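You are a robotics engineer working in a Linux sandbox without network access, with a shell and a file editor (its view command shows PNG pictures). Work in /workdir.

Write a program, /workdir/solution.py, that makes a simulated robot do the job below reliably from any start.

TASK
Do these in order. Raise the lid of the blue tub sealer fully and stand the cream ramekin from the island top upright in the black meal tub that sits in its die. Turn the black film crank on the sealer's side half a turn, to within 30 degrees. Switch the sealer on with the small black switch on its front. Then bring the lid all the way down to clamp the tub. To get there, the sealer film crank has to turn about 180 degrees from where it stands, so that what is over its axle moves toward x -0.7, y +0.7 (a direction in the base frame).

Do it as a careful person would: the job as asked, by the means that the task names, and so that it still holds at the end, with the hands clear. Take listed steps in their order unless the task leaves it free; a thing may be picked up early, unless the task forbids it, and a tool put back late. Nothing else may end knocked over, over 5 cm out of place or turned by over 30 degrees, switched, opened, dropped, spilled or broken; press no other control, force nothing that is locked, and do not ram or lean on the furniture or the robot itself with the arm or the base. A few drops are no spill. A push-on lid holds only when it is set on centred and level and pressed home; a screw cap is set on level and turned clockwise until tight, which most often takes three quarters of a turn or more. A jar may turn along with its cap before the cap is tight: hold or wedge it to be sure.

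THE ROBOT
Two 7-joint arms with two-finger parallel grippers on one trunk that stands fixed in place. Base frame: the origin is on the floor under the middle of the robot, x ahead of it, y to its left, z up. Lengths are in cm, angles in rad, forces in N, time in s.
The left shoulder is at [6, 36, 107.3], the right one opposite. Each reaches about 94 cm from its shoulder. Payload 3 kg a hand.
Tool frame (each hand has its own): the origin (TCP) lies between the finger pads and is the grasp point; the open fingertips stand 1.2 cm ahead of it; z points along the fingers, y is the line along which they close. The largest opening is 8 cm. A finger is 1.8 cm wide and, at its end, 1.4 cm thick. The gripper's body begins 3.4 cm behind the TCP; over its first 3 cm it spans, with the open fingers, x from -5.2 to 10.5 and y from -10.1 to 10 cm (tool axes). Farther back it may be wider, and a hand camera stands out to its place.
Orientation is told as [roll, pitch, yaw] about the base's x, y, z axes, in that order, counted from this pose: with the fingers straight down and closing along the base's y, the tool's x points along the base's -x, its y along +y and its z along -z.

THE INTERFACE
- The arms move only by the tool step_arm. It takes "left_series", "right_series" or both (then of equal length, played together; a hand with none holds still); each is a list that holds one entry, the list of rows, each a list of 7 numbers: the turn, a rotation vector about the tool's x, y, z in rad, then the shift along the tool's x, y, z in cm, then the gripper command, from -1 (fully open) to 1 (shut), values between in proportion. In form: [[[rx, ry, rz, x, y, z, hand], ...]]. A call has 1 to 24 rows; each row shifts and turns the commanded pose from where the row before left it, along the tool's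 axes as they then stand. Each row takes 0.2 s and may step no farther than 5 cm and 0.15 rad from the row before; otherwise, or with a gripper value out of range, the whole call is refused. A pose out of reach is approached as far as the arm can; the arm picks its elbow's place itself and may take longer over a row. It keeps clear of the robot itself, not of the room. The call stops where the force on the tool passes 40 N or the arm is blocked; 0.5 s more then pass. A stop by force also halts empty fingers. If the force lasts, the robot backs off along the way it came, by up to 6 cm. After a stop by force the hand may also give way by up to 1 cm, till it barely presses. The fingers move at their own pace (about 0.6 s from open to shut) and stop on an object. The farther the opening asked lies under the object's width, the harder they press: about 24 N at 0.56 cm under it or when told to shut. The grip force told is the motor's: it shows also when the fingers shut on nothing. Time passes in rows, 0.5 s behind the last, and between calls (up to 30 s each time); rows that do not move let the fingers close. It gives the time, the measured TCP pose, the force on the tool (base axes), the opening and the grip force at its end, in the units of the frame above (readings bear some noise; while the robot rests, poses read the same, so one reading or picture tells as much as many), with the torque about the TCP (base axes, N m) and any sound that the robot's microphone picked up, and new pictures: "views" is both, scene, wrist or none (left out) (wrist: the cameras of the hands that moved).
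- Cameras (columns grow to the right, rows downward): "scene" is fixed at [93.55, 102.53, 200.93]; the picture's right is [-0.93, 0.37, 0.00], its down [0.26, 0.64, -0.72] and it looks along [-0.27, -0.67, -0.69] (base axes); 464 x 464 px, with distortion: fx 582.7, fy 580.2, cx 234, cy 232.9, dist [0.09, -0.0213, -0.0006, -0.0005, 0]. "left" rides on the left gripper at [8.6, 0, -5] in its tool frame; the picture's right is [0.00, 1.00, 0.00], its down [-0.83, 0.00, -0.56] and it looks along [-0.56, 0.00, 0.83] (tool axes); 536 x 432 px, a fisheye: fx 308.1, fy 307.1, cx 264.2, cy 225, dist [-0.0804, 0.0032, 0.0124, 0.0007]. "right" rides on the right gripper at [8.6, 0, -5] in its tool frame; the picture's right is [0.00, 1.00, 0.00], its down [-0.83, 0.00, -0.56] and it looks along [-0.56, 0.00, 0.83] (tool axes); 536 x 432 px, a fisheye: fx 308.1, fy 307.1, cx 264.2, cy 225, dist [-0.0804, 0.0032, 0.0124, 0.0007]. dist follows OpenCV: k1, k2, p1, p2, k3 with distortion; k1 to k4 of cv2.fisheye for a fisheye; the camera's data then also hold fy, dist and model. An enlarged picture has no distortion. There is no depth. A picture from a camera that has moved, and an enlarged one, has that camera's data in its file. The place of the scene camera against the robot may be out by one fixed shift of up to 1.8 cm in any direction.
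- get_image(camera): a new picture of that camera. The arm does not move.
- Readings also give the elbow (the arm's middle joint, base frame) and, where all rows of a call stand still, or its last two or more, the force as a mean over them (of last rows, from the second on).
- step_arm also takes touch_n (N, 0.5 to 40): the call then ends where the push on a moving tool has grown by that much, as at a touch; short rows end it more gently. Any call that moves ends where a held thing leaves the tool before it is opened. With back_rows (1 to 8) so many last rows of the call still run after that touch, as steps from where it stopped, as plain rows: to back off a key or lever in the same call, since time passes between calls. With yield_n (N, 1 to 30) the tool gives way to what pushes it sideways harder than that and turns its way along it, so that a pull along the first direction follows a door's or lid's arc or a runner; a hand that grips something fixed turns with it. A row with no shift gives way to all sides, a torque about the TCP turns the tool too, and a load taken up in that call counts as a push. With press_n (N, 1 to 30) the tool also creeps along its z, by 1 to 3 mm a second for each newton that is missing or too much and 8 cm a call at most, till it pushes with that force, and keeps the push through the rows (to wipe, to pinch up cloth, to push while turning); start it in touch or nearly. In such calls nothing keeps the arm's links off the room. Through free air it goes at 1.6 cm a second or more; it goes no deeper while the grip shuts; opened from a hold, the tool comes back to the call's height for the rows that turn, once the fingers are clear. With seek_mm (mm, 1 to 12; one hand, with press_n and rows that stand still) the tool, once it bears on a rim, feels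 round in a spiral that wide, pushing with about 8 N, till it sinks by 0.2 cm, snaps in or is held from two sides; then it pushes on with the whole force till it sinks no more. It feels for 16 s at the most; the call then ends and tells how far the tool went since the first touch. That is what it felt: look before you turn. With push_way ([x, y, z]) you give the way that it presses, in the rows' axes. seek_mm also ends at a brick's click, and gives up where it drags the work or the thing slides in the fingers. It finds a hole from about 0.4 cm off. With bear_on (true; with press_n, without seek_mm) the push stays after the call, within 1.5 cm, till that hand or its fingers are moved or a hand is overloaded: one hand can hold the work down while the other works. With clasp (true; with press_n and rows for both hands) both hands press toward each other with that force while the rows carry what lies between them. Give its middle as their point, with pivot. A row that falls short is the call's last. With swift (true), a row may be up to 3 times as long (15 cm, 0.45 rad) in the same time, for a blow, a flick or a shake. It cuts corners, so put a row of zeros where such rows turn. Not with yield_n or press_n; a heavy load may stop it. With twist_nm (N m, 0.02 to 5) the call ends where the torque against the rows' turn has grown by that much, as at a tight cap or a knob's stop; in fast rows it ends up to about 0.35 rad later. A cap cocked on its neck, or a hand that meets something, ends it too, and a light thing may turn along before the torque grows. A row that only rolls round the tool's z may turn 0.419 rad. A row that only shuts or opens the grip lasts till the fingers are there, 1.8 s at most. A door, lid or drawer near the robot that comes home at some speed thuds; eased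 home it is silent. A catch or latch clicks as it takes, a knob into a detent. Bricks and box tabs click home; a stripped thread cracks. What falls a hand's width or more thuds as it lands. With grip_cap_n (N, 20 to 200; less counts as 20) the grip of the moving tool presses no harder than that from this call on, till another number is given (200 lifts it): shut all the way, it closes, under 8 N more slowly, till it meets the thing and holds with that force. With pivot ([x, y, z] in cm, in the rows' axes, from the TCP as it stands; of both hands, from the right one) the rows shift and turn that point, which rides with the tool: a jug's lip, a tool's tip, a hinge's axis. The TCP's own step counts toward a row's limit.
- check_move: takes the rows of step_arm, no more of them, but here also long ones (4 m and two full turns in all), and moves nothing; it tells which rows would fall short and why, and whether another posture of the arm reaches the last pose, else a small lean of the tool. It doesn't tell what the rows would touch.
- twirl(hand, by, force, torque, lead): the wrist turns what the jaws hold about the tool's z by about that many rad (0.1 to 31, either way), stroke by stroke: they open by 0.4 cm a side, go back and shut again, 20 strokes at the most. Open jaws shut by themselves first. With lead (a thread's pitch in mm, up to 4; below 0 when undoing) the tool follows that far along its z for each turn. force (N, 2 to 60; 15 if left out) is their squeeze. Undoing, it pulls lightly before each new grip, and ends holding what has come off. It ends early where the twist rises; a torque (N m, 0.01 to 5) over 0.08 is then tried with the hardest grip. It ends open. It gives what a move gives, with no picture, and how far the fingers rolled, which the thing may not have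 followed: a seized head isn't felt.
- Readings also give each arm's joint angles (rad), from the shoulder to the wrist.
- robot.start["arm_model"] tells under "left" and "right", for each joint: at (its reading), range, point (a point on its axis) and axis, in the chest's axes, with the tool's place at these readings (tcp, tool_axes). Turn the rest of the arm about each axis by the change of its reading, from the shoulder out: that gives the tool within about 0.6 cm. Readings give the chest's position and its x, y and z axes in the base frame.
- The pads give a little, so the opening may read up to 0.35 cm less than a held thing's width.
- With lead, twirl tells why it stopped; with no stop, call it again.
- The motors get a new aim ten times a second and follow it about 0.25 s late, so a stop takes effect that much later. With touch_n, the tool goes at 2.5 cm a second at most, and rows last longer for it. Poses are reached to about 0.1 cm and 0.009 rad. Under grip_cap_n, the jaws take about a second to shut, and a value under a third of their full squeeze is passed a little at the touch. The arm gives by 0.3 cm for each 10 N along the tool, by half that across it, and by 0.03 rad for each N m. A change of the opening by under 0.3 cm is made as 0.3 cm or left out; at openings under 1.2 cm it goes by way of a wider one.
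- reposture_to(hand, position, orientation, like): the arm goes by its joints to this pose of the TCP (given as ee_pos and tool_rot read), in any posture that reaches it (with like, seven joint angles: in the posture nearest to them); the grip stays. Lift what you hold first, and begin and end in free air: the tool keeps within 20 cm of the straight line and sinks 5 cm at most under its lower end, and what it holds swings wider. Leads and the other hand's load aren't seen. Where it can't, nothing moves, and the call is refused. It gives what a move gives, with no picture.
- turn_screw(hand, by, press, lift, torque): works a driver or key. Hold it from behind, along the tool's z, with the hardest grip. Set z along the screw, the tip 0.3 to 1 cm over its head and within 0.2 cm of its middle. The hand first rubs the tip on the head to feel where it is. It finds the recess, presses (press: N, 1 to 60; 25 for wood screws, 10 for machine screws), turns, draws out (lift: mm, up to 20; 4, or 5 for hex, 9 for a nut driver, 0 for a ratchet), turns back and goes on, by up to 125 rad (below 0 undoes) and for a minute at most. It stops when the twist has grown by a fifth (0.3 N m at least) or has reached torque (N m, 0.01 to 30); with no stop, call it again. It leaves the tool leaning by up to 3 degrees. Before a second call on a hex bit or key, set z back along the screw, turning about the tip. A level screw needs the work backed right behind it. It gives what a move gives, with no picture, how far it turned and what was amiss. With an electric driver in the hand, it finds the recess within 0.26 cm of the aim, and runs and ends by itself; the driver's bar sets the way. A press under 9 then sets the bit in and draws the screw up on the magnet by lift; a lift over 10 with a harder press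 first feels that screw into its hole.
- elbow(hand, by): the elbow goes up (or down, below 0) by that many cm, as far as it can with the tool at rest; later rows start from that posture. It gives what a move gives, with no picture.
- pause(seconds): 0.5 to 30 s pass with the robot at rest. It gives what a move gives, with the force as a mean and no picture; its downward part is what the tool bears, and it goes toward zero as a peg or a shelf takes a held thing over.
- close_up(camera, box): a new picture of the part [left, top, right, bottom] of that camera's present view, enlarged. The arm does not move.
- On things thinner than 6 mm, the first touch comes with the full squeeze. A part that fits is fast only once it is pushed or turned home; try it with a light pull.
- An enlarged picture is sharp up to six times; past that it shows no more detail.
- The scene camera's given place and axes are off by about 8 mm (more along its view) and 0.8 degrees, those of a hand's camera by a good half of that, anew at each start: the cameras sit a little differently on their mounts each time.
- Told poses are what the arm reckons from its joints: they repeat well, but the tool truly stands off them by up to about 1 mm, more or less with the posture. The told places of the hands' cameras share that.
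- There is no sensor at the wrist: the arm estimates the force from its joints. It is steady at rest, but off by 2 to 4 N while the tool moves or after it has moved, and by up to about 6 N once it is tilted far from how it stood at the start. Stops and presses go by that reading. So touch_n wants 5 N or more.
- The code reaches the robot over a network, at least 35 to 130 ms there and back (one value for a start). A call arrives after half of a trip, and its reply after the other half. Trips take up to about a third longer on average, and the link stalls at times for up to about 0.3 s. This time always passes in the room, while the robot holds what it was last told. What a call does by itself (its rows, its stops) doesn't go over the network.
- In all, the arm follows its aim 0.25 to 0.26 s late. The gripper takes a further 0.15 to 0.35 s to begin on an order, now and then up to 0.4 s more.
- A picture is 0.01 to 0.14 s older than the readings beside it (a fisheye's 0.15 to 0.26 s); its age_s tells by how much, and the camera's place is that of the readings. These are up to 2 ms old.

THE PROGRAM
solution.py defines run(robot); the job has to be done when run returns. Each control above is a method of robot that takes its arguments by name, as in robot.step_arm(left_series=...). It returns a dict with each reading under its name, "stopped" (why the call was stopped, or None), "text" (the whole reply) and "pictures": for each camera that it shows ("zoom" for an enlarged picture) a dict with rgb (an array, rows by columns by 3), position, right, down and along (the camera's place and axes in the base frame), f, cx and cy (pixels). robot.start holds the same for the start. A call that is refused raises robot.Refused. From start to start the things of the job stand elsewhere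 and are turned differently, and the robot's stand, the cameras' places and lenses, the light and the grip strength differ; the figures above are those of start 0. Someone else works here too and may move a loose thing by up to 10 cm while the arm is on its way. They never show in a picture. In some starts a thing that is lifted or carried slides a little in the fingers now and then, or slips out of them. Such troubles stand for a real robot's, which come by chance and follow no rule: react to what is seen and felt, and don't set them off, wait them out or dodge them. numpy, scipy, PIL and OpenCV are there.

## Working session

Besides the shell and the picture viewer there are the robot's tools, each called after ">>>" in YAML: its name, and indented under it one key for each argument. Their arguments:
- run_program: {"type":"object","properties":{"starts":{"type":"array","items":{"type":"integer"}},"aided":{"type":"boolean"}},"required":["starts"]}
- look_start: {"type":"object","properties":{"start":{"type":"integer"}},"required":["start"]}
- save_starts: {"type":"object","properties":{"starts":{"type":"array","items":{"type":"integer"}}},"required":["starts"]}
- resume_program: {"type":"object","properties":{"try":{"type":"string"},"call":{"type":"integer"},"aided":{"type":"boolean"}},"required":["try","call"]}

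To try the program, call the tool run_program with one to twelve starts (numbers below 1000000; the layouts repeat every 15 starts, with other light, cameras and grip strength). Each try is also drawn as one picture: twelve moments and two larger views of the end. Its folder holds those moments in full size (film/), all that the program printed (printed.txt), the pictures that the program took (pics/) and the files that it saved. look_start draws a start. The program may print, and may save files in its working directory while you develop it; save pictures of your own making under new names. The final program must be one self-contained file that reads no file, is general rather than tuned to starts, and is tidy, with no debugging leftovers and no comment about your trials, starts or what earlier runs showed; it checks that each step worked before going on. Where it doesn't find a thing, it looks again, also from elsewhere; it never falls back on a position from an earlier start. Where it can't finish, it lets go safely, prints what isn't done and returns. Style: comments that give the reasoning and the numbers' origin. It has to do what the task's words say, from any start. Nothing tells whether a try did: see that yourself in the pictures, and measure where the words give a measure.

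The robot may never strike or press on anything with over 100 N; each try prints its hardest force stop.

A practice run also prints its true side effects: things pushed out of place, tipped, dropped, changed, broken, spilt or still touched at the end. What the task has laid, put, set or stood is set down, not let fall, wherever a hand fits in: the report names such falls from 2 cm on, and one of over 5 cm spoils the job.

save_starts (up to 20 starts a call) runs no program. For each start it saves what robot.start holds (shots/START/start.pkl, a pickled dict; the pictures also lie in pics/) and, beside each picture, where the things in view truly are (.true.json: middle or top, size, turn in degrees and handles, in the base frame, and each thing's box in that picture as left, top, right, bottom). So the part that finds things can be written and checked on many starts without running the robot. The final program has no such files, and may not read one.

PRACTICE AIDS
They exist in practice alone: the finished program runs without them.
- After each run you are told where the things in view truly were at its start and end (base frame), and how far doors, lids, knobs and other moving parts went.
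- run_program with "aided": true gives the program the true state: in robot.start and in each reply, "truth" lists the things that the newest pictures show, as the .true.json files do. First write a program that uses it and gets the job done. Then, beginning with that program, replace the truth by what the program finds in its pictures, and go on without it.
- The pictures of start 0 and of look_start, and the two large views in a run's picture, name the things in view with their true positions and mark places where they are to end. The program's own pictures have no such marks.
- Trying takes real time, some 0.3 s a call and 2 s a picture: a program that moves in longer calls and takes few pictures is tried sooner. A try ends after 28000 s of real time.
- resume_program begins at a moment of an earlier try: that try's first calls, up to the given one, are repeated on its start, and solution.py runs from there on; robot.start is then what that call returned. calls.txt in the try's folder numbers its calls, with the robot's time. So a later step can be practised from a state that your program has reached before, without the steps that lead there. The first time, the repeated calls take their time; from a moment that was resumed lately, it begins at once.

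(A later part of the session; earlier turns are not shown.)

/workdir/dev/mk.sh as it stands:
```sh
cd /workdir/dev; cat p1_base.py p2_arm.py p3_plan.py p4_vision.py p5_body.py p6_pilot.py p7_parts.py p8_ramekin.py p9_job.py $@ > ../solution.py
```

```bash
cd /workdir && cat dev/p7_parts.py dev/p8_ramekin.py dev/p9_job.py
```

```text
# --------------------------------------------------------------------------------------
# Working the lid, the crank and the switch.
# --------------------------------------------------------------------------------------

# A part that turns about a fixed axis.  grasps(angles) gives the ways to hold it: the tool's
# poses (candidates, angles, 4, 4) in the sealer frame and what speaks against each candidate.
# width is what a good grip reads, stride the angle between planned poses, pace a row's length.
# The part is seen best down the z of sight, and then to within slack degrees.
Hinged = namedtuple("Hinged", "name grasps opening width squeeze stride pace touched sight slack")
BACK_OFF = shift(0, 0, np.array([-7.0, -3.5]))


def lid_grasps(angles):
    """The bar is taken at any pitch about it, and with the fingers slanting across it."""
    along, pitch, slant, flip = grid([-2, 2], range(-75, 76, 15), range(-45, 46, 15), [0, 180])
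    hold = (shift(*LID_BAR) @ shift(along, 0, 0) @ spin(X, 90 + pitch) @ spin(Y, slant)
            @ spin(Z, flip) @ shift(0, 0, 0.2))
    return lid_frame(angles) @ hold[:, None], 0.5 * (pitch / 60) ** 2 + 0.2 * (slant / 45) ** 2


def crank_grasps(angles):
    """The grip is taken from its end, with the fingers along it or slanting across it.

    The hand best rolls with the crank.  Where it has no room to, the round grip may turn
    between the pads by 45 degrees a stroke, which rolls it 0.7 cm along them at the most.
    """
    roll, slant, share = grid(range(0, 360, 15), range(-75, 76, 15), [1, 0.5, 0])
    turned = angles - angles[0]
    slip = (1 - share) * abs(turned[-1])
    places = apply(crank_frame(angles), [CRANK_GRIP])[:, 0]
    poses = (shift(*places.T) @ spin(X, roll[:, None] - share[:, None] * turned)
             @ spin(Y, 90 + slant[:, None]))
    costs = 0.2 * np.sin(np.radians(roll + angles[0])) ** 2 + 0.2 * (slant / 60) ** 2 + slip / 100
    return poses, np.where(slip < 50, costs, np.inf)


def switch_grasps(angles):
    """The lever is pinched by its sides from above; it turns between the pads as it is lifted."""
    pitch, slant, flip = grid(range(40, 91, 4), range(-15, 16, 5), [0, 180])
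    hold = spin(X, 90 + pitch) @ spin(Z, 90 + flip) @ spin(X, slant) @ shift(0, 0, -0.5)
    places = apply(switch_frame(angles), [SWITCH_HOLD])[:, 0]
    return shift(*places.T) @ hold[:, None], 0.03 * abs(slant)


LID = Hinged("lid", lid_grasps, opening=3.6, width=1.6, squeeze=FIRM, stride=7.0, pace=2.0,
             touched=("lid bar",), sight=shift(-12, 0, 20) @ spin(Y, -60), slack=3)
CRANK = Hinged("crank", crank_grasps, opening=3.6, width=1.8, squeeze=FIRM, stride=10.0, pace=0.7,
               touched=("crank grip",), sight=shift(-15, -13.7, 9) @ spin(Y, -70), slack=8)
# Each newton of squeeze on the lever adds 0.6 N to the lift, for the pads rub as it turns.
SWITCH = Hinged("switch", switch_grasps, opening=2.6, width=1.2, squeeze=LIGHT, stride=12.5, pace=0.25,
                touched=("switch", "flat things"), sight=DISPLAY @ spin(X, 40), slack=20)


def plan_stroke(pilot, part, first, last):
    """Plans that come in to a part, turn it from the first angle to the last and back off."""
    angles = steps(first, last, part.stride)
    arc, costs = part.grasps(angles)
    arc = pilot.sealer @ arc
    paths = np.concatenate([arc[:, :1] @ BACK_OFF, arc, arc[:, -1:] @ BACK_OFF[::-1]], 1)
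    scenes = [pilot.solids(**{part.name: angle}) for angle in np.pad(angles, 2, "edge")]
    return pilot.plan(paths, scenes, part.opening, part.touched, costs)


def next_pause(pilot, part, goal):
    """The angle at which the next stroke toward the goal ends; the parts stay put when let go.

    A turn is rated by its worst stroke, less 0.2 for each new grip.  It is split at its
    quarters only where one stroke leaves little room: scores near 2 mean room everywhere.
    """
    marks = np.linspace(pilot.angles[part.name], goal, 5)

    @cache
    def score(first, last):
        plans = plan_stroke(pilot, part, marks[first], marks[last])
        return plans[0].score if plans else -np.inf

    best, pause = -np.inf, None
    for pauses in (pauses for count in range(4) for pauses in combinations((2, 1, 3), count)):
        if best > 2.0 - 0.2 * len(pauses):
            break
        ends = sorted([*pauses, 4])
        worst = min(map(score, [0] + ends, ends)) - 0.2 * len(pauses)
        if worst > best:
            best, pause = worst, marks[ends[0]]
    if pause is None:
        raise Failure(f"neither arm reaches the {part.name}")
    return pause


class Stroke:
    """One grip on a hinged part."""

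    def __init__(self, pilot, part, last):
        self.pilot, self.body, self.part = pilot, pilot.body, part
        self.first, self.last = pilot.angles[part.name], last
        self.plan = pilot.begin(plan_stroke(pilot, part, self.first, last), part.opening)
        self.hand = self.plan.hand
        self.clicks = self.body.clicks
        self.sealer = pilot.sealer

    def arc(self, angles):
        return self.sealer @ self.part.grasps(np.r_[self.first, angles])[0][self.plan.choice, 1:]

    def place(self):
        return place_of(self.body.tool(self.hand))

    def holds(self):
        return abs(self.body.width(self.hand) - self.part.width) < 0.5

    def take(self):
        # The last 3.5 cm are slow, so that a finger that lands on the part stops gently.
        for pose, pace in zip(self.plan.path[1:], (2.5, 0.25)):
            if self.body.follow(self.hand, [pose], pace, touch_n=10):
                raise Miss(f"the hand met something on its way to the {self.part.name}")
        # At full speed the finger that comes first would jolt the arm, so the last of the
        # way is closed in the smallest steps that the gripper makes.
        before, openings = self.place(), self.part.width + np.arange(1.2, -0.1, -0.4)
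        if self.body.grip(self.hand, *openings, 0, squeeze=self.part.squeeze) or not self.holds():
            raise Miss(f"the fingers missed the {self.part.name}")
        # The part has drawn the hand onto its true place; the whole arc is off by as much.
        self.sealer = shift(*self.place() - before) @ self.sealer

    def move(self, poses):
        """Move with the part in hand and note its angle; gives why the move stopped, or None."""
        stopped = self.body.follow(self.hand, poses, self.part.pace)
        if not self.holds():
            raise Miss(f"the {self.part.name} slipped from the fingers")
        # The arm gives under load, so the part's angle is read from the measured pose.
        low, high = sorted((self.first, self.last))
        near = steps(low - 6, high + 6, self.part.stride / 30)
        apart = length(place_of(self.arc(near)) - self.place())
        self.pilot.angles[self.part.name] = near[np.argmin(apart)]
        return stopped

    def turn_to(self, angle):
        """Follow the arc, in legs of 45 degrees after which the grip is checked."""
        marks = steps(self.first, angle, 45)
        for leg in zip(marks, marks[1:]):
            if self.move(self.arc(steps(*leg, self.part.stride)[1:])):
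                raise Miss(f"the {self.part.name} would not move on")

    def push(self, sense, home):
        """Push the part on (sense +1) or back (-1), ever harder, till it clicks or is home.

        home(angle, force) tells the latter.  The aim is kept straight ahead of the measured
        pose, so that no force goes into the hinge; each step of 0.15 cm adds about 4 N.
        """
        for _ in range(30):
            angle = self.pilot.angles[self.part.name]
            here, ahead = self.arc([angle, angle + sense])
            way = place_of(ahead - here) / length(place_of(ahead - here))
            if self.body.clicks > self.clicks or home(angle, -dot(self.body.force(self.hand), way)):
                return
            lead = dot(place_of(self.body.aim[self.hand]) - self.place(), way) + 0.15
            if self.move([make_pose(self.place() + lead * way, here[:3, :3])]):
                return

    def release(self):
        here = self.body.tool(self.hand)
        self.body.follow(self.hand, [here])         # takes the strain off the part
        self.body.grip(self.hand, self.part.opening)
        self.body.follow(self.hand, here @ BACK_OFF[::-1])


def display_is_lit(pilot, view):
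    """Lit, its red outweighs its green and blue by 35 and more; dark, by 12 at the most."""
    rgb, _ = view.flatten(pilot.sealer @ DISPLAY, 2.5, 1.2, 0.1)
    return np.percentile(np.nan_to_num(rgb[..., 0] - rgb[..., 1:].max(-1)), 75) > 24


def angles_in(views, pilot, part):
    """The angles of a part that fit the views, best first; none if they show too little of it.

    Shine and shadow can cost the true angle a tenth of the scores' range; a fifth is allowed.
    """
    if part is SWITCH:      # too small to measure, but the display tells its state
        return [SWITCH_THROW * any(display_is_lit(pilot, view) for view in views)]
    options = np.arange(0, LID_OPEN + 1, 1.0) if part is LID else np.arange(-60, 300, 4.0)
    states = [{**pilot.angles, part.name: angle} for angle in options]
    guesses = [(pilot.sealer, state["lid"], state["crank"]) for state in states]
    scores = sum(paint_match(view, guesses) for view in views)
    if np.ptp(scores) < 0.004:
        return []
    return [options[i] for i in np.argsort(-scores) if scores[i] > scores.max() - np.ptp(scores) / 5]


def check_part(pilot, part, hand):
    """Look whether a part that was let go stands where it was felt; else note where it does."""
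    felt = pilot.angles[part.name]
    views = [pilot.view(hand)] + [pilot.view("scene")] * (part is LID)
    for look in range(3):
        if look:
            views.append(pilot.look(pilot.sealer @ part.sight, 28, (0, 15, 30, 45), views[1:]))
        fitting = angles_in(views, pilot, part)
        if any(abs(angle - felt) < part.slack for angle in fitting):
            pilot.angles[part.name] = felt
            return
        if fitting:
            pilot.angles[part.name] = fitting[0]
    if not fitting:
        raise Failure(f"the {part.name} cannot be seen")


def turn_part(pilot, part, goal, home=None):
    """Turn a part to the goal.  With home (see Stroke.push), the last 3 degrees go by feel."""
    sense = 1 if goal else -1
    for _ in range(8):
        last = next_pause(pilot, part, goal)
        stroke = Stroke(pilot, part, last)
        try:
            stroke.take()
            if home and last == goal:
                stroke.turn_to(goal - 3 * sense)
                stroke.push(sense, home)
            else:
                stroke.turn_to(last)
        except Miss:
            pilot.shun(stroke.plan)
            raise
        finally:
            stroke.release()
            check_part(pilot, part, stroke.hand)
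        if last == goal:
            return
    raise Miss(f"the {part.name} does not follow the hand")


# --------------------------------------------------------------------------------------
# The ramekin.  It is wider than the jaws open, so it is pinched by its wall.
# --------------------------------------------------------------------------------------

PINCH_OPENING = 2.6             # leaves 1 cm on either side of the wall
PINCH_WIDTHS = (0.12, 0.9)      # what a grip on the wall reads
CLEAR_RIM = 0.55                # a rim in full view scores 0.7 to 0.9, other things under 0.45
ABOVE, PINCH, OVER_TUB, SET_DOWN = 2, 3, 17, 20     # where these poses lie in a carry's path
CARRIED = np.r_[np.zeros(7), np.linspace(0, 1, 11), np.ones(6)]     # the share of the way at each


def carry_paths(pilot, rim, spacing, forward):
    """Paths that pinch the wall, lift the ramekin over the die, set it down and rise.

    They end with the fingers toward one of the tub's ends, where they have room to open.
    The last 0.7 cm of the way down is left to the touch.
    """
    pick, end, askew, lean, flip = grid(steps(0, 360, 3 * spacing)[1:], [90, 270],
                                        steps(-45, 45, 2.25 * spacing), steps(-30, 30, spacing),
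                                        [0, 180])
    turn = wrap(end + askew - pick)
    pick, turn, askew, lean, flip = (a[np.abs(turn) < 140] for a in (pick, turn, askew, lean, flip))
    # The pads take the wall 1.3 cm under the rim and lean as it does, so it hangs level.
    hold = shift(0, 3.73, 2.7) @ spin(X, -RAMEKIN_TAPER) @ spin(Y, 180 + lean) @ spin(Z, flip)
    start = apply(np.linalg.inv(pilot.sealer), [rim])[0] - (0, 0, RAMEKIN_HEIGHT)
    way = start + CARRIED[:, None] * (np.add(TUB_FLOOR, (0, forward, 0)) - start)
    # It is china, so it stays low, just clear of the flat things, till the sealer is near.
    over = np.interp(way[7:OVER_TUB + 1, Y], (17, 25), (TUB_RIM + 3, 4.5))
    height = np.r_[start[Z] + np.array([10.5, 7, 4, 0]), np.linspace(start[Z], over[0], 5)[1:-1],
                   over, TUB_FLOOR[Z] + np.array([4.5, 2.5, 0.7, 3, 6, 10.5])]
    paths = (pilot.sealer @ shift(way[:, X], way[:, Y], height)
             @ spin(Z, pick[:, None] + turn[:, None] * CARRIED) @ hold[:, None])
    return paths, 0.3 * (lean / 30) ** 2 + 0.15 * (askew / 45) ** 2


def plan_carry(pilot, rim):
    """Where the open lid leaves the arm little room, a finer search aims 0.5 cm farther from it."""
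    solids = pilot.solids()
    del solids["ramekin"]
    plans = []
    for spacing, forward in ((10, 0.0), (5, 0.5)):
        if not plans or plans[0].score < 2:
            paths, costs = carry_paths(pilot, rim, spacing, forward)
            plans += pilot.plan(paths, [solids] * len(CARRIED), PINCH_OPENING,
                                ("flat things", "die", "tub flange"), costs)
            plans.sort(key=lambda plan: -plan.score)
    return plans


def rim_near(view, plane, half_x, half_y, least=CLEAR_RIM):
    """The middle of the ramekin's rim near a level plane's origin, or None."""
    cell = max(0.1, length(place_of(plane) - place_of(view.pose)) / 220)    # about 1.4 pixels
    rims = find_rims(view, plane, half_x, half_y, cell)
    return rims[0][1] if rims and rims[0][0] > least else None


def rim_in_tub(pilot, view):
    return rim_near(view, pilot.sealer @ shift(*TUB_FLOOR) @ shift(0, 0, RAMEKIN_HEIGHT), 5, 3)


def search(pilot):
    """The middle of the rim: on the island before the sealer or, after a slip, in or on the tub."""
    island = pilot.sealer @ shift(0, 38, RAMEKIN_HEIGHT)
    tub = pilot.sealer @ shift(0, 10, TUB_RIM + RAMEKIN_HEIGHT)
    views = []
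    for target, distance in ((island, 40), (tub, 30), (island, 50), (island, 35), (tub, 25)):
        view = pilot.look(target, distance, (0, 15, 30), views)
        for rim in (rim_near(view, island, 26, 28), rim_in_tub(pilot, view),
                    rim_near(view, tub, 13, 10)):
            if rim is not None:
                return rim
        views.append(view)
    raise Failure("the ramekin was not found standing upright")


def holds_wall(body, hand):
    return PINCH_WIDTHS[0] < body.width(hand) < PINCH_WIDTHS[1]


def pick_up(pilot, rim):
    """Pinch the ramekin, which may be moved until the last moment; gives hand and path."""
    body = pilot.body
    for _ in range(4):
        plan = pilot.begin(plan_carry(pilot, rim), PINCH_OPENING)
        hand = plan.hand
        seen = rim_near(pilot.view(hand), shift(*rim), 12, 12)
        if seen is None:
            raise Miss("the ramekin is not where it was seen")
        moved, rim = seen - rim, seen
        if length(moved) > 2:       # too far for the plan to hold
            continue
        path = shift(*np.outer(moved, 1 - CARRIED)) @ plan.path
        # From just above, the fingers hide part of the rim, so it scores less.
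        if (not body.follow(hand, path[:ABOVE + 1], touch_n=8)
                and rim_near(pilot.view(hand), shift(*rim), 0.8, 0.8, 0.35) is not None
                and not body.follow(hand, [path[PINCH]], 0.5, touch_n=6)
                and not body.grip(hand, 0) and holds_wall(body, hand)):
            return hand, path
        body.grip(hand, PINCH_OPENING)
        body.follow(hand, path[ABOVE::-1])
        seen = rim_near(pilot.view(hand), shift(*rim), 12, 12)
        if seen is None:
            break
        if length(seen - rim) < 0.8:    # it has not been moved, so the fault is this grasp's
            pilot.shun(plan)
        rim = seen
    raise Miss("the fingers missed the ramekin")


def lower(body, hand, pose):
    """Sink toward a pose till the ramekin touches; tells whether it stands at about that height.

    It may hang up to 2 cm lower than it was pinched; the tub's flange would stop it 4 cm early.
    """
    if not body.follow(hand, [shift(0, 0, 1) @ pose], 0.5, touch_n=6):
        body.follow(hand, [shift(0, 0, -2) @ pose], 0.2, touch_n=6)
    return holds_wall(body, hand) and body.tool(hand)[Z, 3] < pose[Z, 3] + 2


def carry(pilot, hand, path):
    """Set the ramekin down in the tub.  Where the way is barred, it is taken back."""
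    body = pilot.body
    arrived = (not body.follow(hand, path[PINCH + 1:OVER_TUB + 1], 2.0)
               and lower(body, hand, path[SET_DOWN]))
    if not arrived and holds_wall(body, hand):
        passed = np.argmin(length(place_of(path[PINCH + 1:SET_DOWN]) - place_of(body.tool(hand))))
        body.follow(hand, path[PINCH + max(passed, 1):PINCH:-1], 2.0)
        lower(body, hand, path[PINCH])
    body.grip(hand, PINCH_OPENING)
    here = body.tool(hand)
    body.follow(hand, [shift(0, 0, path[-1, Z, 3] - here[Z, 3]) @ here])
    if not arrived:
        raise Miss("the ramekin did not reach the tub")
    if rim_in_tub(pilot, pilot.view(hand)) is None:
        raise Miss("the ramekin is not seen standing in the tub")


# --------------------------------------------------------------------------------------
# The job.  A step that raises Miss is taken again, from whatever state it has left.
# --------------------------------------------------------------------------------------

ATTEMPTS = 5


def survey(pilot, views, hands):
    """Look closely at the label with one of the hands till three of its views fit the others.

    That settles the sealer's frame and the mount of that hand's camera; gives those views.
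    """
    close = []
    for _ in range(7):
        close.append(pilot.look(label_frame(pilot.sealer), 26, (10, 25, 40), close, hands))
        hands = [close[-1].camera]
        if pilot.doubt:
            pilot.sealer = find_sealer(views + close)
        sightings = [(view, label_edges(view, pilot.sealer)) for view in views + close]
        sightings = [(view, rays) for view, rays in sightings if rays is not None]
        while sum(view in close for view, _ in sightings) >= 3:
            sealer, corrections, misfits = fit_sealer(pilot.sealer, sightings)
            if max(misfits) < 0.15:     # half as much again as the arm's own error
                pilot.sealer, pilot.doubt = sealer, 0.0
                pilot.corrections.update(corrections)
                return close
            del sightings[np.argmax(misfits)]
    raise Miss("the views of the sealer do not agree")


def locate_sealer(pilot):
    views = [pilot.view(camera, picture) for camera, picture in pilot.first_pictures.items()]
    pilot.sealer = find_sealer(views)
    for turn in (0.0, -0.9, 0.9):
        if pilot.sealer is None:
            for hand in HANDS:
                pilot.travel(hand, PARKED + turn * np.eye(7)[0])
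            views = [pilot.view(camera) for camera in CAMERAS]
            pilot.sealer = find_sealer(views)
    if pilot.sealer is None:
        raise Failure("the sealer was not found")
    close = survey(pilot, views, HANDS)
    with suppress(Miss):        # an arm that cannot look at the label cannot load the tub either
        survey(pilot, views + close, [OTHER[close[0].camera]])


def raise_lid(pilot):
    # On its way the lid resists with about 10 N; 18 N near the end is its back stop.
    turn_part(pilot, LID, LID_OPEN, lambda angle, force: angle > LID_OPEN - 1 and force > 18)
    if pilot.angles["lid"] < LID_OPEN - 1.5:
        raise Miss("the lid is not fully up")


def load_ramekin(pilot):
    carry(pilot, *pick_up(pilot, search(pilot)))
    pilot.loaded = True


def wind_film(pilot):
    turn_part(pilot, CRANK, 180)
    if abs(pilot.angles["crank"] - 180) > 15:       # half of what the task allows
        raise Miss("the crank has not made half a turn")


def switch_on(pilot):
    # Past its middle the lever snaps over by itself, at the latest when it is let go.
    turn_part(pilot, SWITCH, SWITCH_THROW, lambda angle, force: angle > SWITCH_THROW - 8)
    if pilot.angles["switch"] < SWITCH_THROW / 2:
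        raise Miss("the display does not light up")


def clamp_lid(pilot):
    turn_part(pilot, LID, 0, lambda angle, force: angle < -0.5)
    if pilot.angles["lid"] > LID_REST / 2:
        raise Miss("the lid's latch has not taken")


def clear_hands(pilot):
    if not all([pilot.park(hand) for hand in HANDS]):
        raise Miss("found no clear way back")


STEPS = {"find the sealer": locate_sealer,
         "raise the lid": raise_lid,
         "stand the ramekin in the tub": load_ramekin,
         "turn the film crank": wind_film,
         "switch the sealer on": switch_on,
         "clamp the lid": clamp_lid,
         "take the hands clear": clear_hands}


def persist(step, pilot):
    for _ in range(ATTEMPTS - 1):
        try:
            return step(pilot)
        except Miss as miss:
            print(f"Trying again: {miss}.")
    return step(pilot)


def run(robot):
    pilot = Pilot(Body(robot))
    for done, step in enumerate(STEPS.values()):
        try:
            persist(step, pilot)
        except (Failure, robot.Refused) as reason:
            # Every grip has been let go by now, on the way out of the step.
            print(f"Stopped: {reason}.  Not done: {', '.join(list(STEPS)[done:])}.")
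            if pilot.sealer is not None:
                for hand in HANDS:
                    pilot.park(hand)
            return
    print("Done: ramekin in the tub, crank turned, sealer on, lid clamped.")
```

```bash
cd /workdir && cat dev/dbg.py dev/t_sum.py dev/t_ram.py dev/t_plan.py dev/mock.py dev/t_mv.py dev/t_mv2.py dev/t_st.py dev/e8.py dev/mont.py
```

```text
import pickle, re, time
_log=open('log.txt','w'); _P=[None]; _PL=[None]; _n=[0]; _t0=time.process_time()
def note(*a): print(re.sub(r'np.float\d+|array','',' '.join(map(str,a))),file=_log,flush=True)
def _ram(r):
    if _P[0].sealer is None: return ''
    return [(np.round(apply(np.linalg.inv(_P[0].sealer),[t['centre']])[0],1),t['tilt']) for t in r.get('truth',[]) if t['name']=='ramekin']
_call=Body.call
def call(self,control,**k):
    _n[0]+=1; n=_n[0]
    try: r=_call(self,control,**k)
    except self.robot.Refused as e: note(n,'REFUSED',control,e); raise
    if control in('step_arm','reposture_to'):
        h=k.get('hand') or ('left' if 'left_series' in k else 'right')
        ex=[l for l in r['text'].split('\n') if not l.startswith(('stops so','left_','right_','chest','t:','left joints','right joints'))]
        S=_P[0].sealer if _P[0].sealer is not None else np.eye(4)
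        p=_PL[0]; dj=''
        if p is not None and p.hand==h and control=='step_arm':
            T=self.tool(h); i=np.argmin(length(place_of(p.path)-place_of(T))+10*length(turn_between(T,p.path))); q=self.joints(h)
            g=arm_gap(h,q,_P[0].solids(),whole_arm_balls(OTHER[h],self.joints(OTHER[h])))
            dj=f'i{i} dq {np.abs(q-p.joints[i]).max():.2f} gap {g:.1f} m {joint_margin(q):.2f}'
        if control=='step_arm' or ex: note(n,control[:4],h[0],'t',r['t'],'at',np.round(place_of(np.linalg.inv(S)@self.tool(h)),2),'F',np.round(S[:3,:3].T@self.force(h),1),'w',self.width(h),dj,[e[:130] for e in ex] or '')
    elif control=='check_move':
        if 'short' in r['text']: note(n,'SHORT',r['text'][:200])
    elif 'truth' in r: note(n,'pic',k.get('camera'),_ram(r),{t['name'][-5:]:t['now'] for t in r['truth'] if 'sealer' in t['name']})
    else: note(n,'pic',k.get('camera'))
    return r
Body.call=call
_init=Pilot.__init__
def init(self,b): _P[0]=self; _init(self,b)
Pilot.__init__=init
_begin=Pilot.begin
def begin(self,plans,opening):
    _PL[0]=None; p=_begin(self,plans,opening); _PL[0]=p; note('BEGIN',p.hand,'score',round(p.score,2),'best',round(plans[0].score,2),'choice',p.choice,'len',len(p.path),{k:round(v,1) for k,v in self.angles.items()}); return p
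Pilot.begin=begin
_fit=fit_sealer
def fit_sealer(*a):
    r=_fit(*a); note('fit',np.round(r[2],2)); return r
_rims=find_rims
def find_rims(view,plane,hx,hy,cell):
    r=_rims(view,plane,hx,hy,cell); note('rims',hx,[(round(float(s),2),np.round(apply(np.linalg.inv(_P[0].sealer),[m])[0],1)) for s,m in r[:2]]); return r
_angle_in=angles_in
def angles_in(views,pilot,part):
    r=_angle_in(views,pilot,part); note('SEEN',part.name,r and (r[0],min(r),max(r)),'felt',round(pilot.angles[part.name],1),len(views))
    D=[{**v.__dict__,'rgb':v.rgb.clip(0,255).astype(np.uint8)} for v in views]
    pickle.dump((pilot.sealer,dict(pilot.angles),part.name,D),open(f'seen{_n[0]:03d}.pkl','wb')); return r
_persist=persist
def persist(step,pilot):
    note('STEP',step.__name__,'cpu',round(time.process_time()-_t0))
    def logged(p):
        try: step(p)
        except Failure as e: note('MISS' if isinstance(e,Miss) else 'FAIL',e); raise
    _persist(logged,pilot)
    if step is locate_sealer:
        pickle.dump((pilot.sealer,pilot.corrections,pilot.gains),open('sealer.pkl','wb'))
        for t in pilot.body.robot.start.get('truth',[]):
            if t['name']=='sealer lid':
                u=np.array(t['axis'],float); u/=np.linalg.norm(u); v=np.cross([0,0,1],u); o=np.array(t['pivot'])+9.2*v; o[2]-=13.5
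                D=np.linalg.inv(make_pose(o,np.c_[u,v,[0,0,1]]))@pilot.sealer; note('sealer error',np.round(np.r_[D[:3,3],np.degrees(np.arctan2(D[1,0],D[0,0]))],2))
import sys,re,glob,numpy as np
for d in sys.argv[1:]:
    L=open(d+'/log.txt').read().split('STEP '); out=[]
    for sec in L[2:]:
        name=sec.split()[0]
        F=[np.linalg.norm(np.array(m.split(),float)) for m in re.findall(r'F \[([^\]]*)\]',sec)]
        if name!='clear_hands': out.append(f'{name[:6]} {max(F,default=0):.0f}'+'!'*sec.count('passed its limit')+'B'*sec.count('blocked')+'L'*sec.count('left the tool')+'M'*sec.count('MISS'))
    t=open(d+'/log.txt').read(); e=re.findall(r'sealer error (.*)',t)
    print(d.split('/')[-1],'|'.join(out),*e,'mingap',min(map(float,re.findall(r'gap (-?[\d.]+)',t)),default=0),'dq',max(map(float,re.findall(r'dq (-?[\d.]+)',t)),default=0),'cpu',re.findall(r'cpu (\d+)',t)[-1])
import sys,re,numpy as np
for d in sys.argv[1:]:
    t=open(d+'/log.txt').read()
    P=[(np.array(m[0].split(','),float),m[1]) for m in re.findall(r'pic \w+ \[\(\(\[([^\]]*)\]\), (\d+)\)',t)]
    out=[P[0]]
    for p in P[1:]:
        if np.abs(p[0]-out[-1][0]).max()>0.3 or p[1]!=out[-1][1]: out.append(p)
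    sec=t.split('STEP load_ramekin')[1].split('STEP')[0]
    z=re.findall(r'at \[([^\]]*)\].*w (0\.\d+).*stopped',sec)
    print(d[5:],*[f'{p[0]}/{p[1]}' for p in out],'touch',[(a.split()[-1],w) for a,w in z])
import sys,os; sys.path.insert(0,'/workdir'); os.chdir('/tmp')
import solution; from solution import *
exec(open('/workdir/dev/mock.py').read())
def show(name,P,p,t0,extra=''):
    print(f' | {name} {p.hand[0]} {p.score:.2f} m{joint_margin(p.joints).min():.2f} {extra} l{P.body.robot.legs} {time.time()-t0:.0f}s',end='',flush=True); P.body.robot.legs=0
def setup(s):
    T=truth_of(s); r=MockRobot(s); P=Pilot(Body(r)); P.sealer=sealer_of(T); P.doubt=0.0
    return P,np.array(T['ramekin']['centre'])+[0,0,2]
def swing(P,part,b):
    while P.angles[part.name]!=b:
        t0=time.time(); e=next_pause(P,part,b); a=P.angles[part.name]; p=P.begin(plan_stroke(P,part,a,e),part.opening)
        show(f'{part.name} {a:.0f}-{e:.0f}',P,p,t0,'c%.2f'%part.grasps(np.array([a,e]))[1][p.choice]); P.body.robot.q[p.hand]=p.joints[-1]; P.body.call('step_arm'); P.angles[part.name]=e
if __name__=='__main__':
  for s in sys.argv[1:]:
    P,rim=setup(s); print('\nL',s,end='')
    def carry_():
        t0=time.time(); p=P.begin(plan_carry(P,rim),2.4); show('carry',P,p,t0); P.body.robot.q[p.hand]=p.joints[-1]; P.body.call('step_arm'); P.loaded=True
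    for f in (lambda:swing(P,LID,85),carry_,lambda:swing(P,CRANK,180),lambda:swing(P,SWITCH,50),lambda:swing(P,LID,0)):
        try: f()
        except Failure as e: print('   FAIL',e,end='')
  print()
import json,pickle,time,sys
def truth_of(s):
    T={}
    for c in ['scene','left','right']:
        for t in json.load(open(f'/workdir/shots/{s}/pics/000_{c}.true.json'))['things']: T.setdefault(t['name'],t)
    return T
def sealer_of(T):
    t=T['sealer lid']; u=np.array(t['axis'],float); u/=np.linalg.norm(u); v=np.cross([0,0,1],u)
    o=np.array(t['pivot'])+9.2*v; o[2]-=13.5
    return make_pose(o,np.c_[u,v,[0,0,1]])
class MockRobot:
    class Refused(Exception): pass
    def __init__(s,start):
        s.start=pickle.load(open(f'/workdir/shots/{start}/start.pkl','rb')); s.q={h:np.array(s.start[h+'_joint angles']) for h in HANDS}; s.legs=0
    def rep(s):
        r={'stopped':None,'text':''}
        for h in HANDS:
            P=joint_frames(h,s.q[h])[-1]@FINGERS_DOWN
            r.update({h+'_joint angles':s.q[h],h+'_ee_pos':P[:3,3],h+'_tool_rot':Rotation.from_matrix(P[:3,:3]).as_euler('xyz')})
        return r
    def reposture_to(s,hand,like,**k): s.q[hand]=np.array(like); s.legs+=1; return s.rep()
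    def step_arm(s,**k): return s.rep()
    def check_move(s,**k): return s.rep()
from t_plan import *
rng=np.random.default_rng(0)
for s in sys.argv[1:]:
    P,rim=setup(s); P.angles['lid']=85.3; r0=apply(np.linalg.inv(P.sealer),[rim])[0]; out=[]
    for h in HANDS: P.body.robot.q[h]=P.parking(h)
    P.body.call('step_arm')
    for a in (None,*range(0,360,45)):
        r=r0+(0 if a is None else 10*np.array([np.cos(np.radians(a)),np.sin(np.radians(a)),0])); r[0]=max(r[0],-17); r[1]=max(r[1],19.6)
        pl=plan_carry(P,apply(P.sealer,[r])[0]); out.append(f'{pl[0].hand[0]}{pl[0].score:.2f}' if pl else f'NONE{np.round(r[:2])}')
    print('L',s,np.round(r0[:2]),*out,flush=True)
from t_plan import *
for s,pts in (('13',[(-15.6,28.7),(-5.6,28.7),(-8.5,35.8),(-15.6,38.7),(-8.5,21.6)]),('12',[(15.2,34.5),(12.3,41.6),(5.2,44.5),(12.3,27.4)])):
    P,rim=setup(s); P.angles['lid']=85.3
    for h in HANDS: P.body.robot.q[h]=P.parking(h)
    P.body.call('step_arm'); solids=P.solids(); del solids['ramekin']
    for pt in pts:
        rim=apply(P.sealer,[(*pt,4)])[0]; paths,costs=carry_paths(P,rim,5,0.5); T=("flat things", "die", "tub flange"); o=[]
        for name,sl in (('pick',slice(0,8)),('put',slice(16,None)),('all',slice(None))):
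            if name=='put' and pt!=pts[0]: continue
            for h in HANDS:
                pl=P.plan(paths[:,sl],[solids]*paths[0,sl].shape[0],2.6,T,costs,[h]); o.append(f'{name} {h[0]} '+(f'{pl[0].score:.2f} m{joint_margin(pl[0].joints).min():.2f}' if pl else '-'))
        print(s,pt,np.round(rim[:2]),' | '.join(o),flush=True)
from t_plan import *
for s in range(15):
    T=truth_of(str(s)); S=sealer_of(T); I=np.linalg.inv(S); print(s,'yaw',round(np.degrees(np.arctan2(S[1,0],S[0,0]))),'base in S',np.round(I[:2,3],1),'ram',np.round(apply(I,[T['ramekin']['centre']])[0,:2],1))

for k in list(STEPS)[3:]: del STEPS[k]
_carry=carry; _dropped=[]
def carry(pilot,hand,path):
    if not _dropped:
        _dropped.append(1); body=pilot.body; _f=body.follow
        import zlib
        ys=[24,19,16,14,12,10,8,5]; Y0=ys[zlib.crc32(body.robot.start['pictures']['scene']['rgb'].tobytes())%8]
        def follow(h,poses,pace):
            body.follow=_f
            P=apply(np.linalg.inv(pilot.sealer),place_of(poses)); k=max(3,int(np.argmax(P[:,1]<Y0)))
            _f(h,poses[:k],pace); body.opening[h]=2.0; _f(h,poses[k:k+1],pace); body.call('pause',seconds=1); body.grip(h,0)
            print('dropped at',np.round(P[k],1),_ram(body.robot.get_image(camera='scene')) or _ram(body.robot.get_image(camera=h)))
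            return 'slip'
        body.follow=follow
    return _carry(pilot,hand,path)
import sys,pickle,numpy as np
from PIL import Image
def load(f): return Image.fromarray(pickle.load(open(f,'rb'))['rgb']) if f.endswith('.pkl') else Image.open(f).convert('RGB')
n=int(sys.argv[1]); ims=[load(f) for f in sys.argv[2:]]
w=max(i.width for i in ims);h=max(i.height for i in ims)
M=Image.new('RGB',(w*n,h*((len(ims)+n-1)//n)))
for i,im in enumerate(ims): M.paste(im,(i%n*w,i//n*h))
M.save('/workdir/pics/m.png')
```

```bash
cd /workdir && sh dev/mk.sh dbg.py && python -c "import solution" && rm -f log.txt; cd dev && python t_st.py
```

```text
0 yaw 45 base in S [-76.  45.] ram [-5.6 19.3]
1 yaw 0 base in S [-71.   0.] ram [-11.3  31.3]
2 yaw 0 base in S [-71.   0.] ram [-8.5 29.4]
3 yaw 0 base in S [-71.  30.] ram [-9.3 35.9]
4 yaw -45 base in S [-71.  30.] ram [-15.1  26.1]
5 yaw 45 base in S [-71.  30.] ram [-8.7 35.7]
6 yaw 45 base in S [-71.  30.] ram [-14.8  30.3]
7 yaw 45 base in S [-76.  25.] ram [-0.2 29.3]
8 yaw 0 base in S [-71. -20.] ram [-5.4 28.8]
9 yaw 45 base in S [-71.  40.] ram [-15.   53.2]
10 yaw 45 base in S [-71.  25.] ram [-4.2 32.9]
11 yaw 0 base in S [-71.   0.] ram [-6.7 34.4]
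12 yaw 0 base in S [-71.  25.] ram [ 5.2 34. ]
13 yaw -90 base in S [-16. -45.] ram [-15.5  29. ]
14 yaw 45 base in S [-71.   50.1] ram [-5.6 22.8]
```

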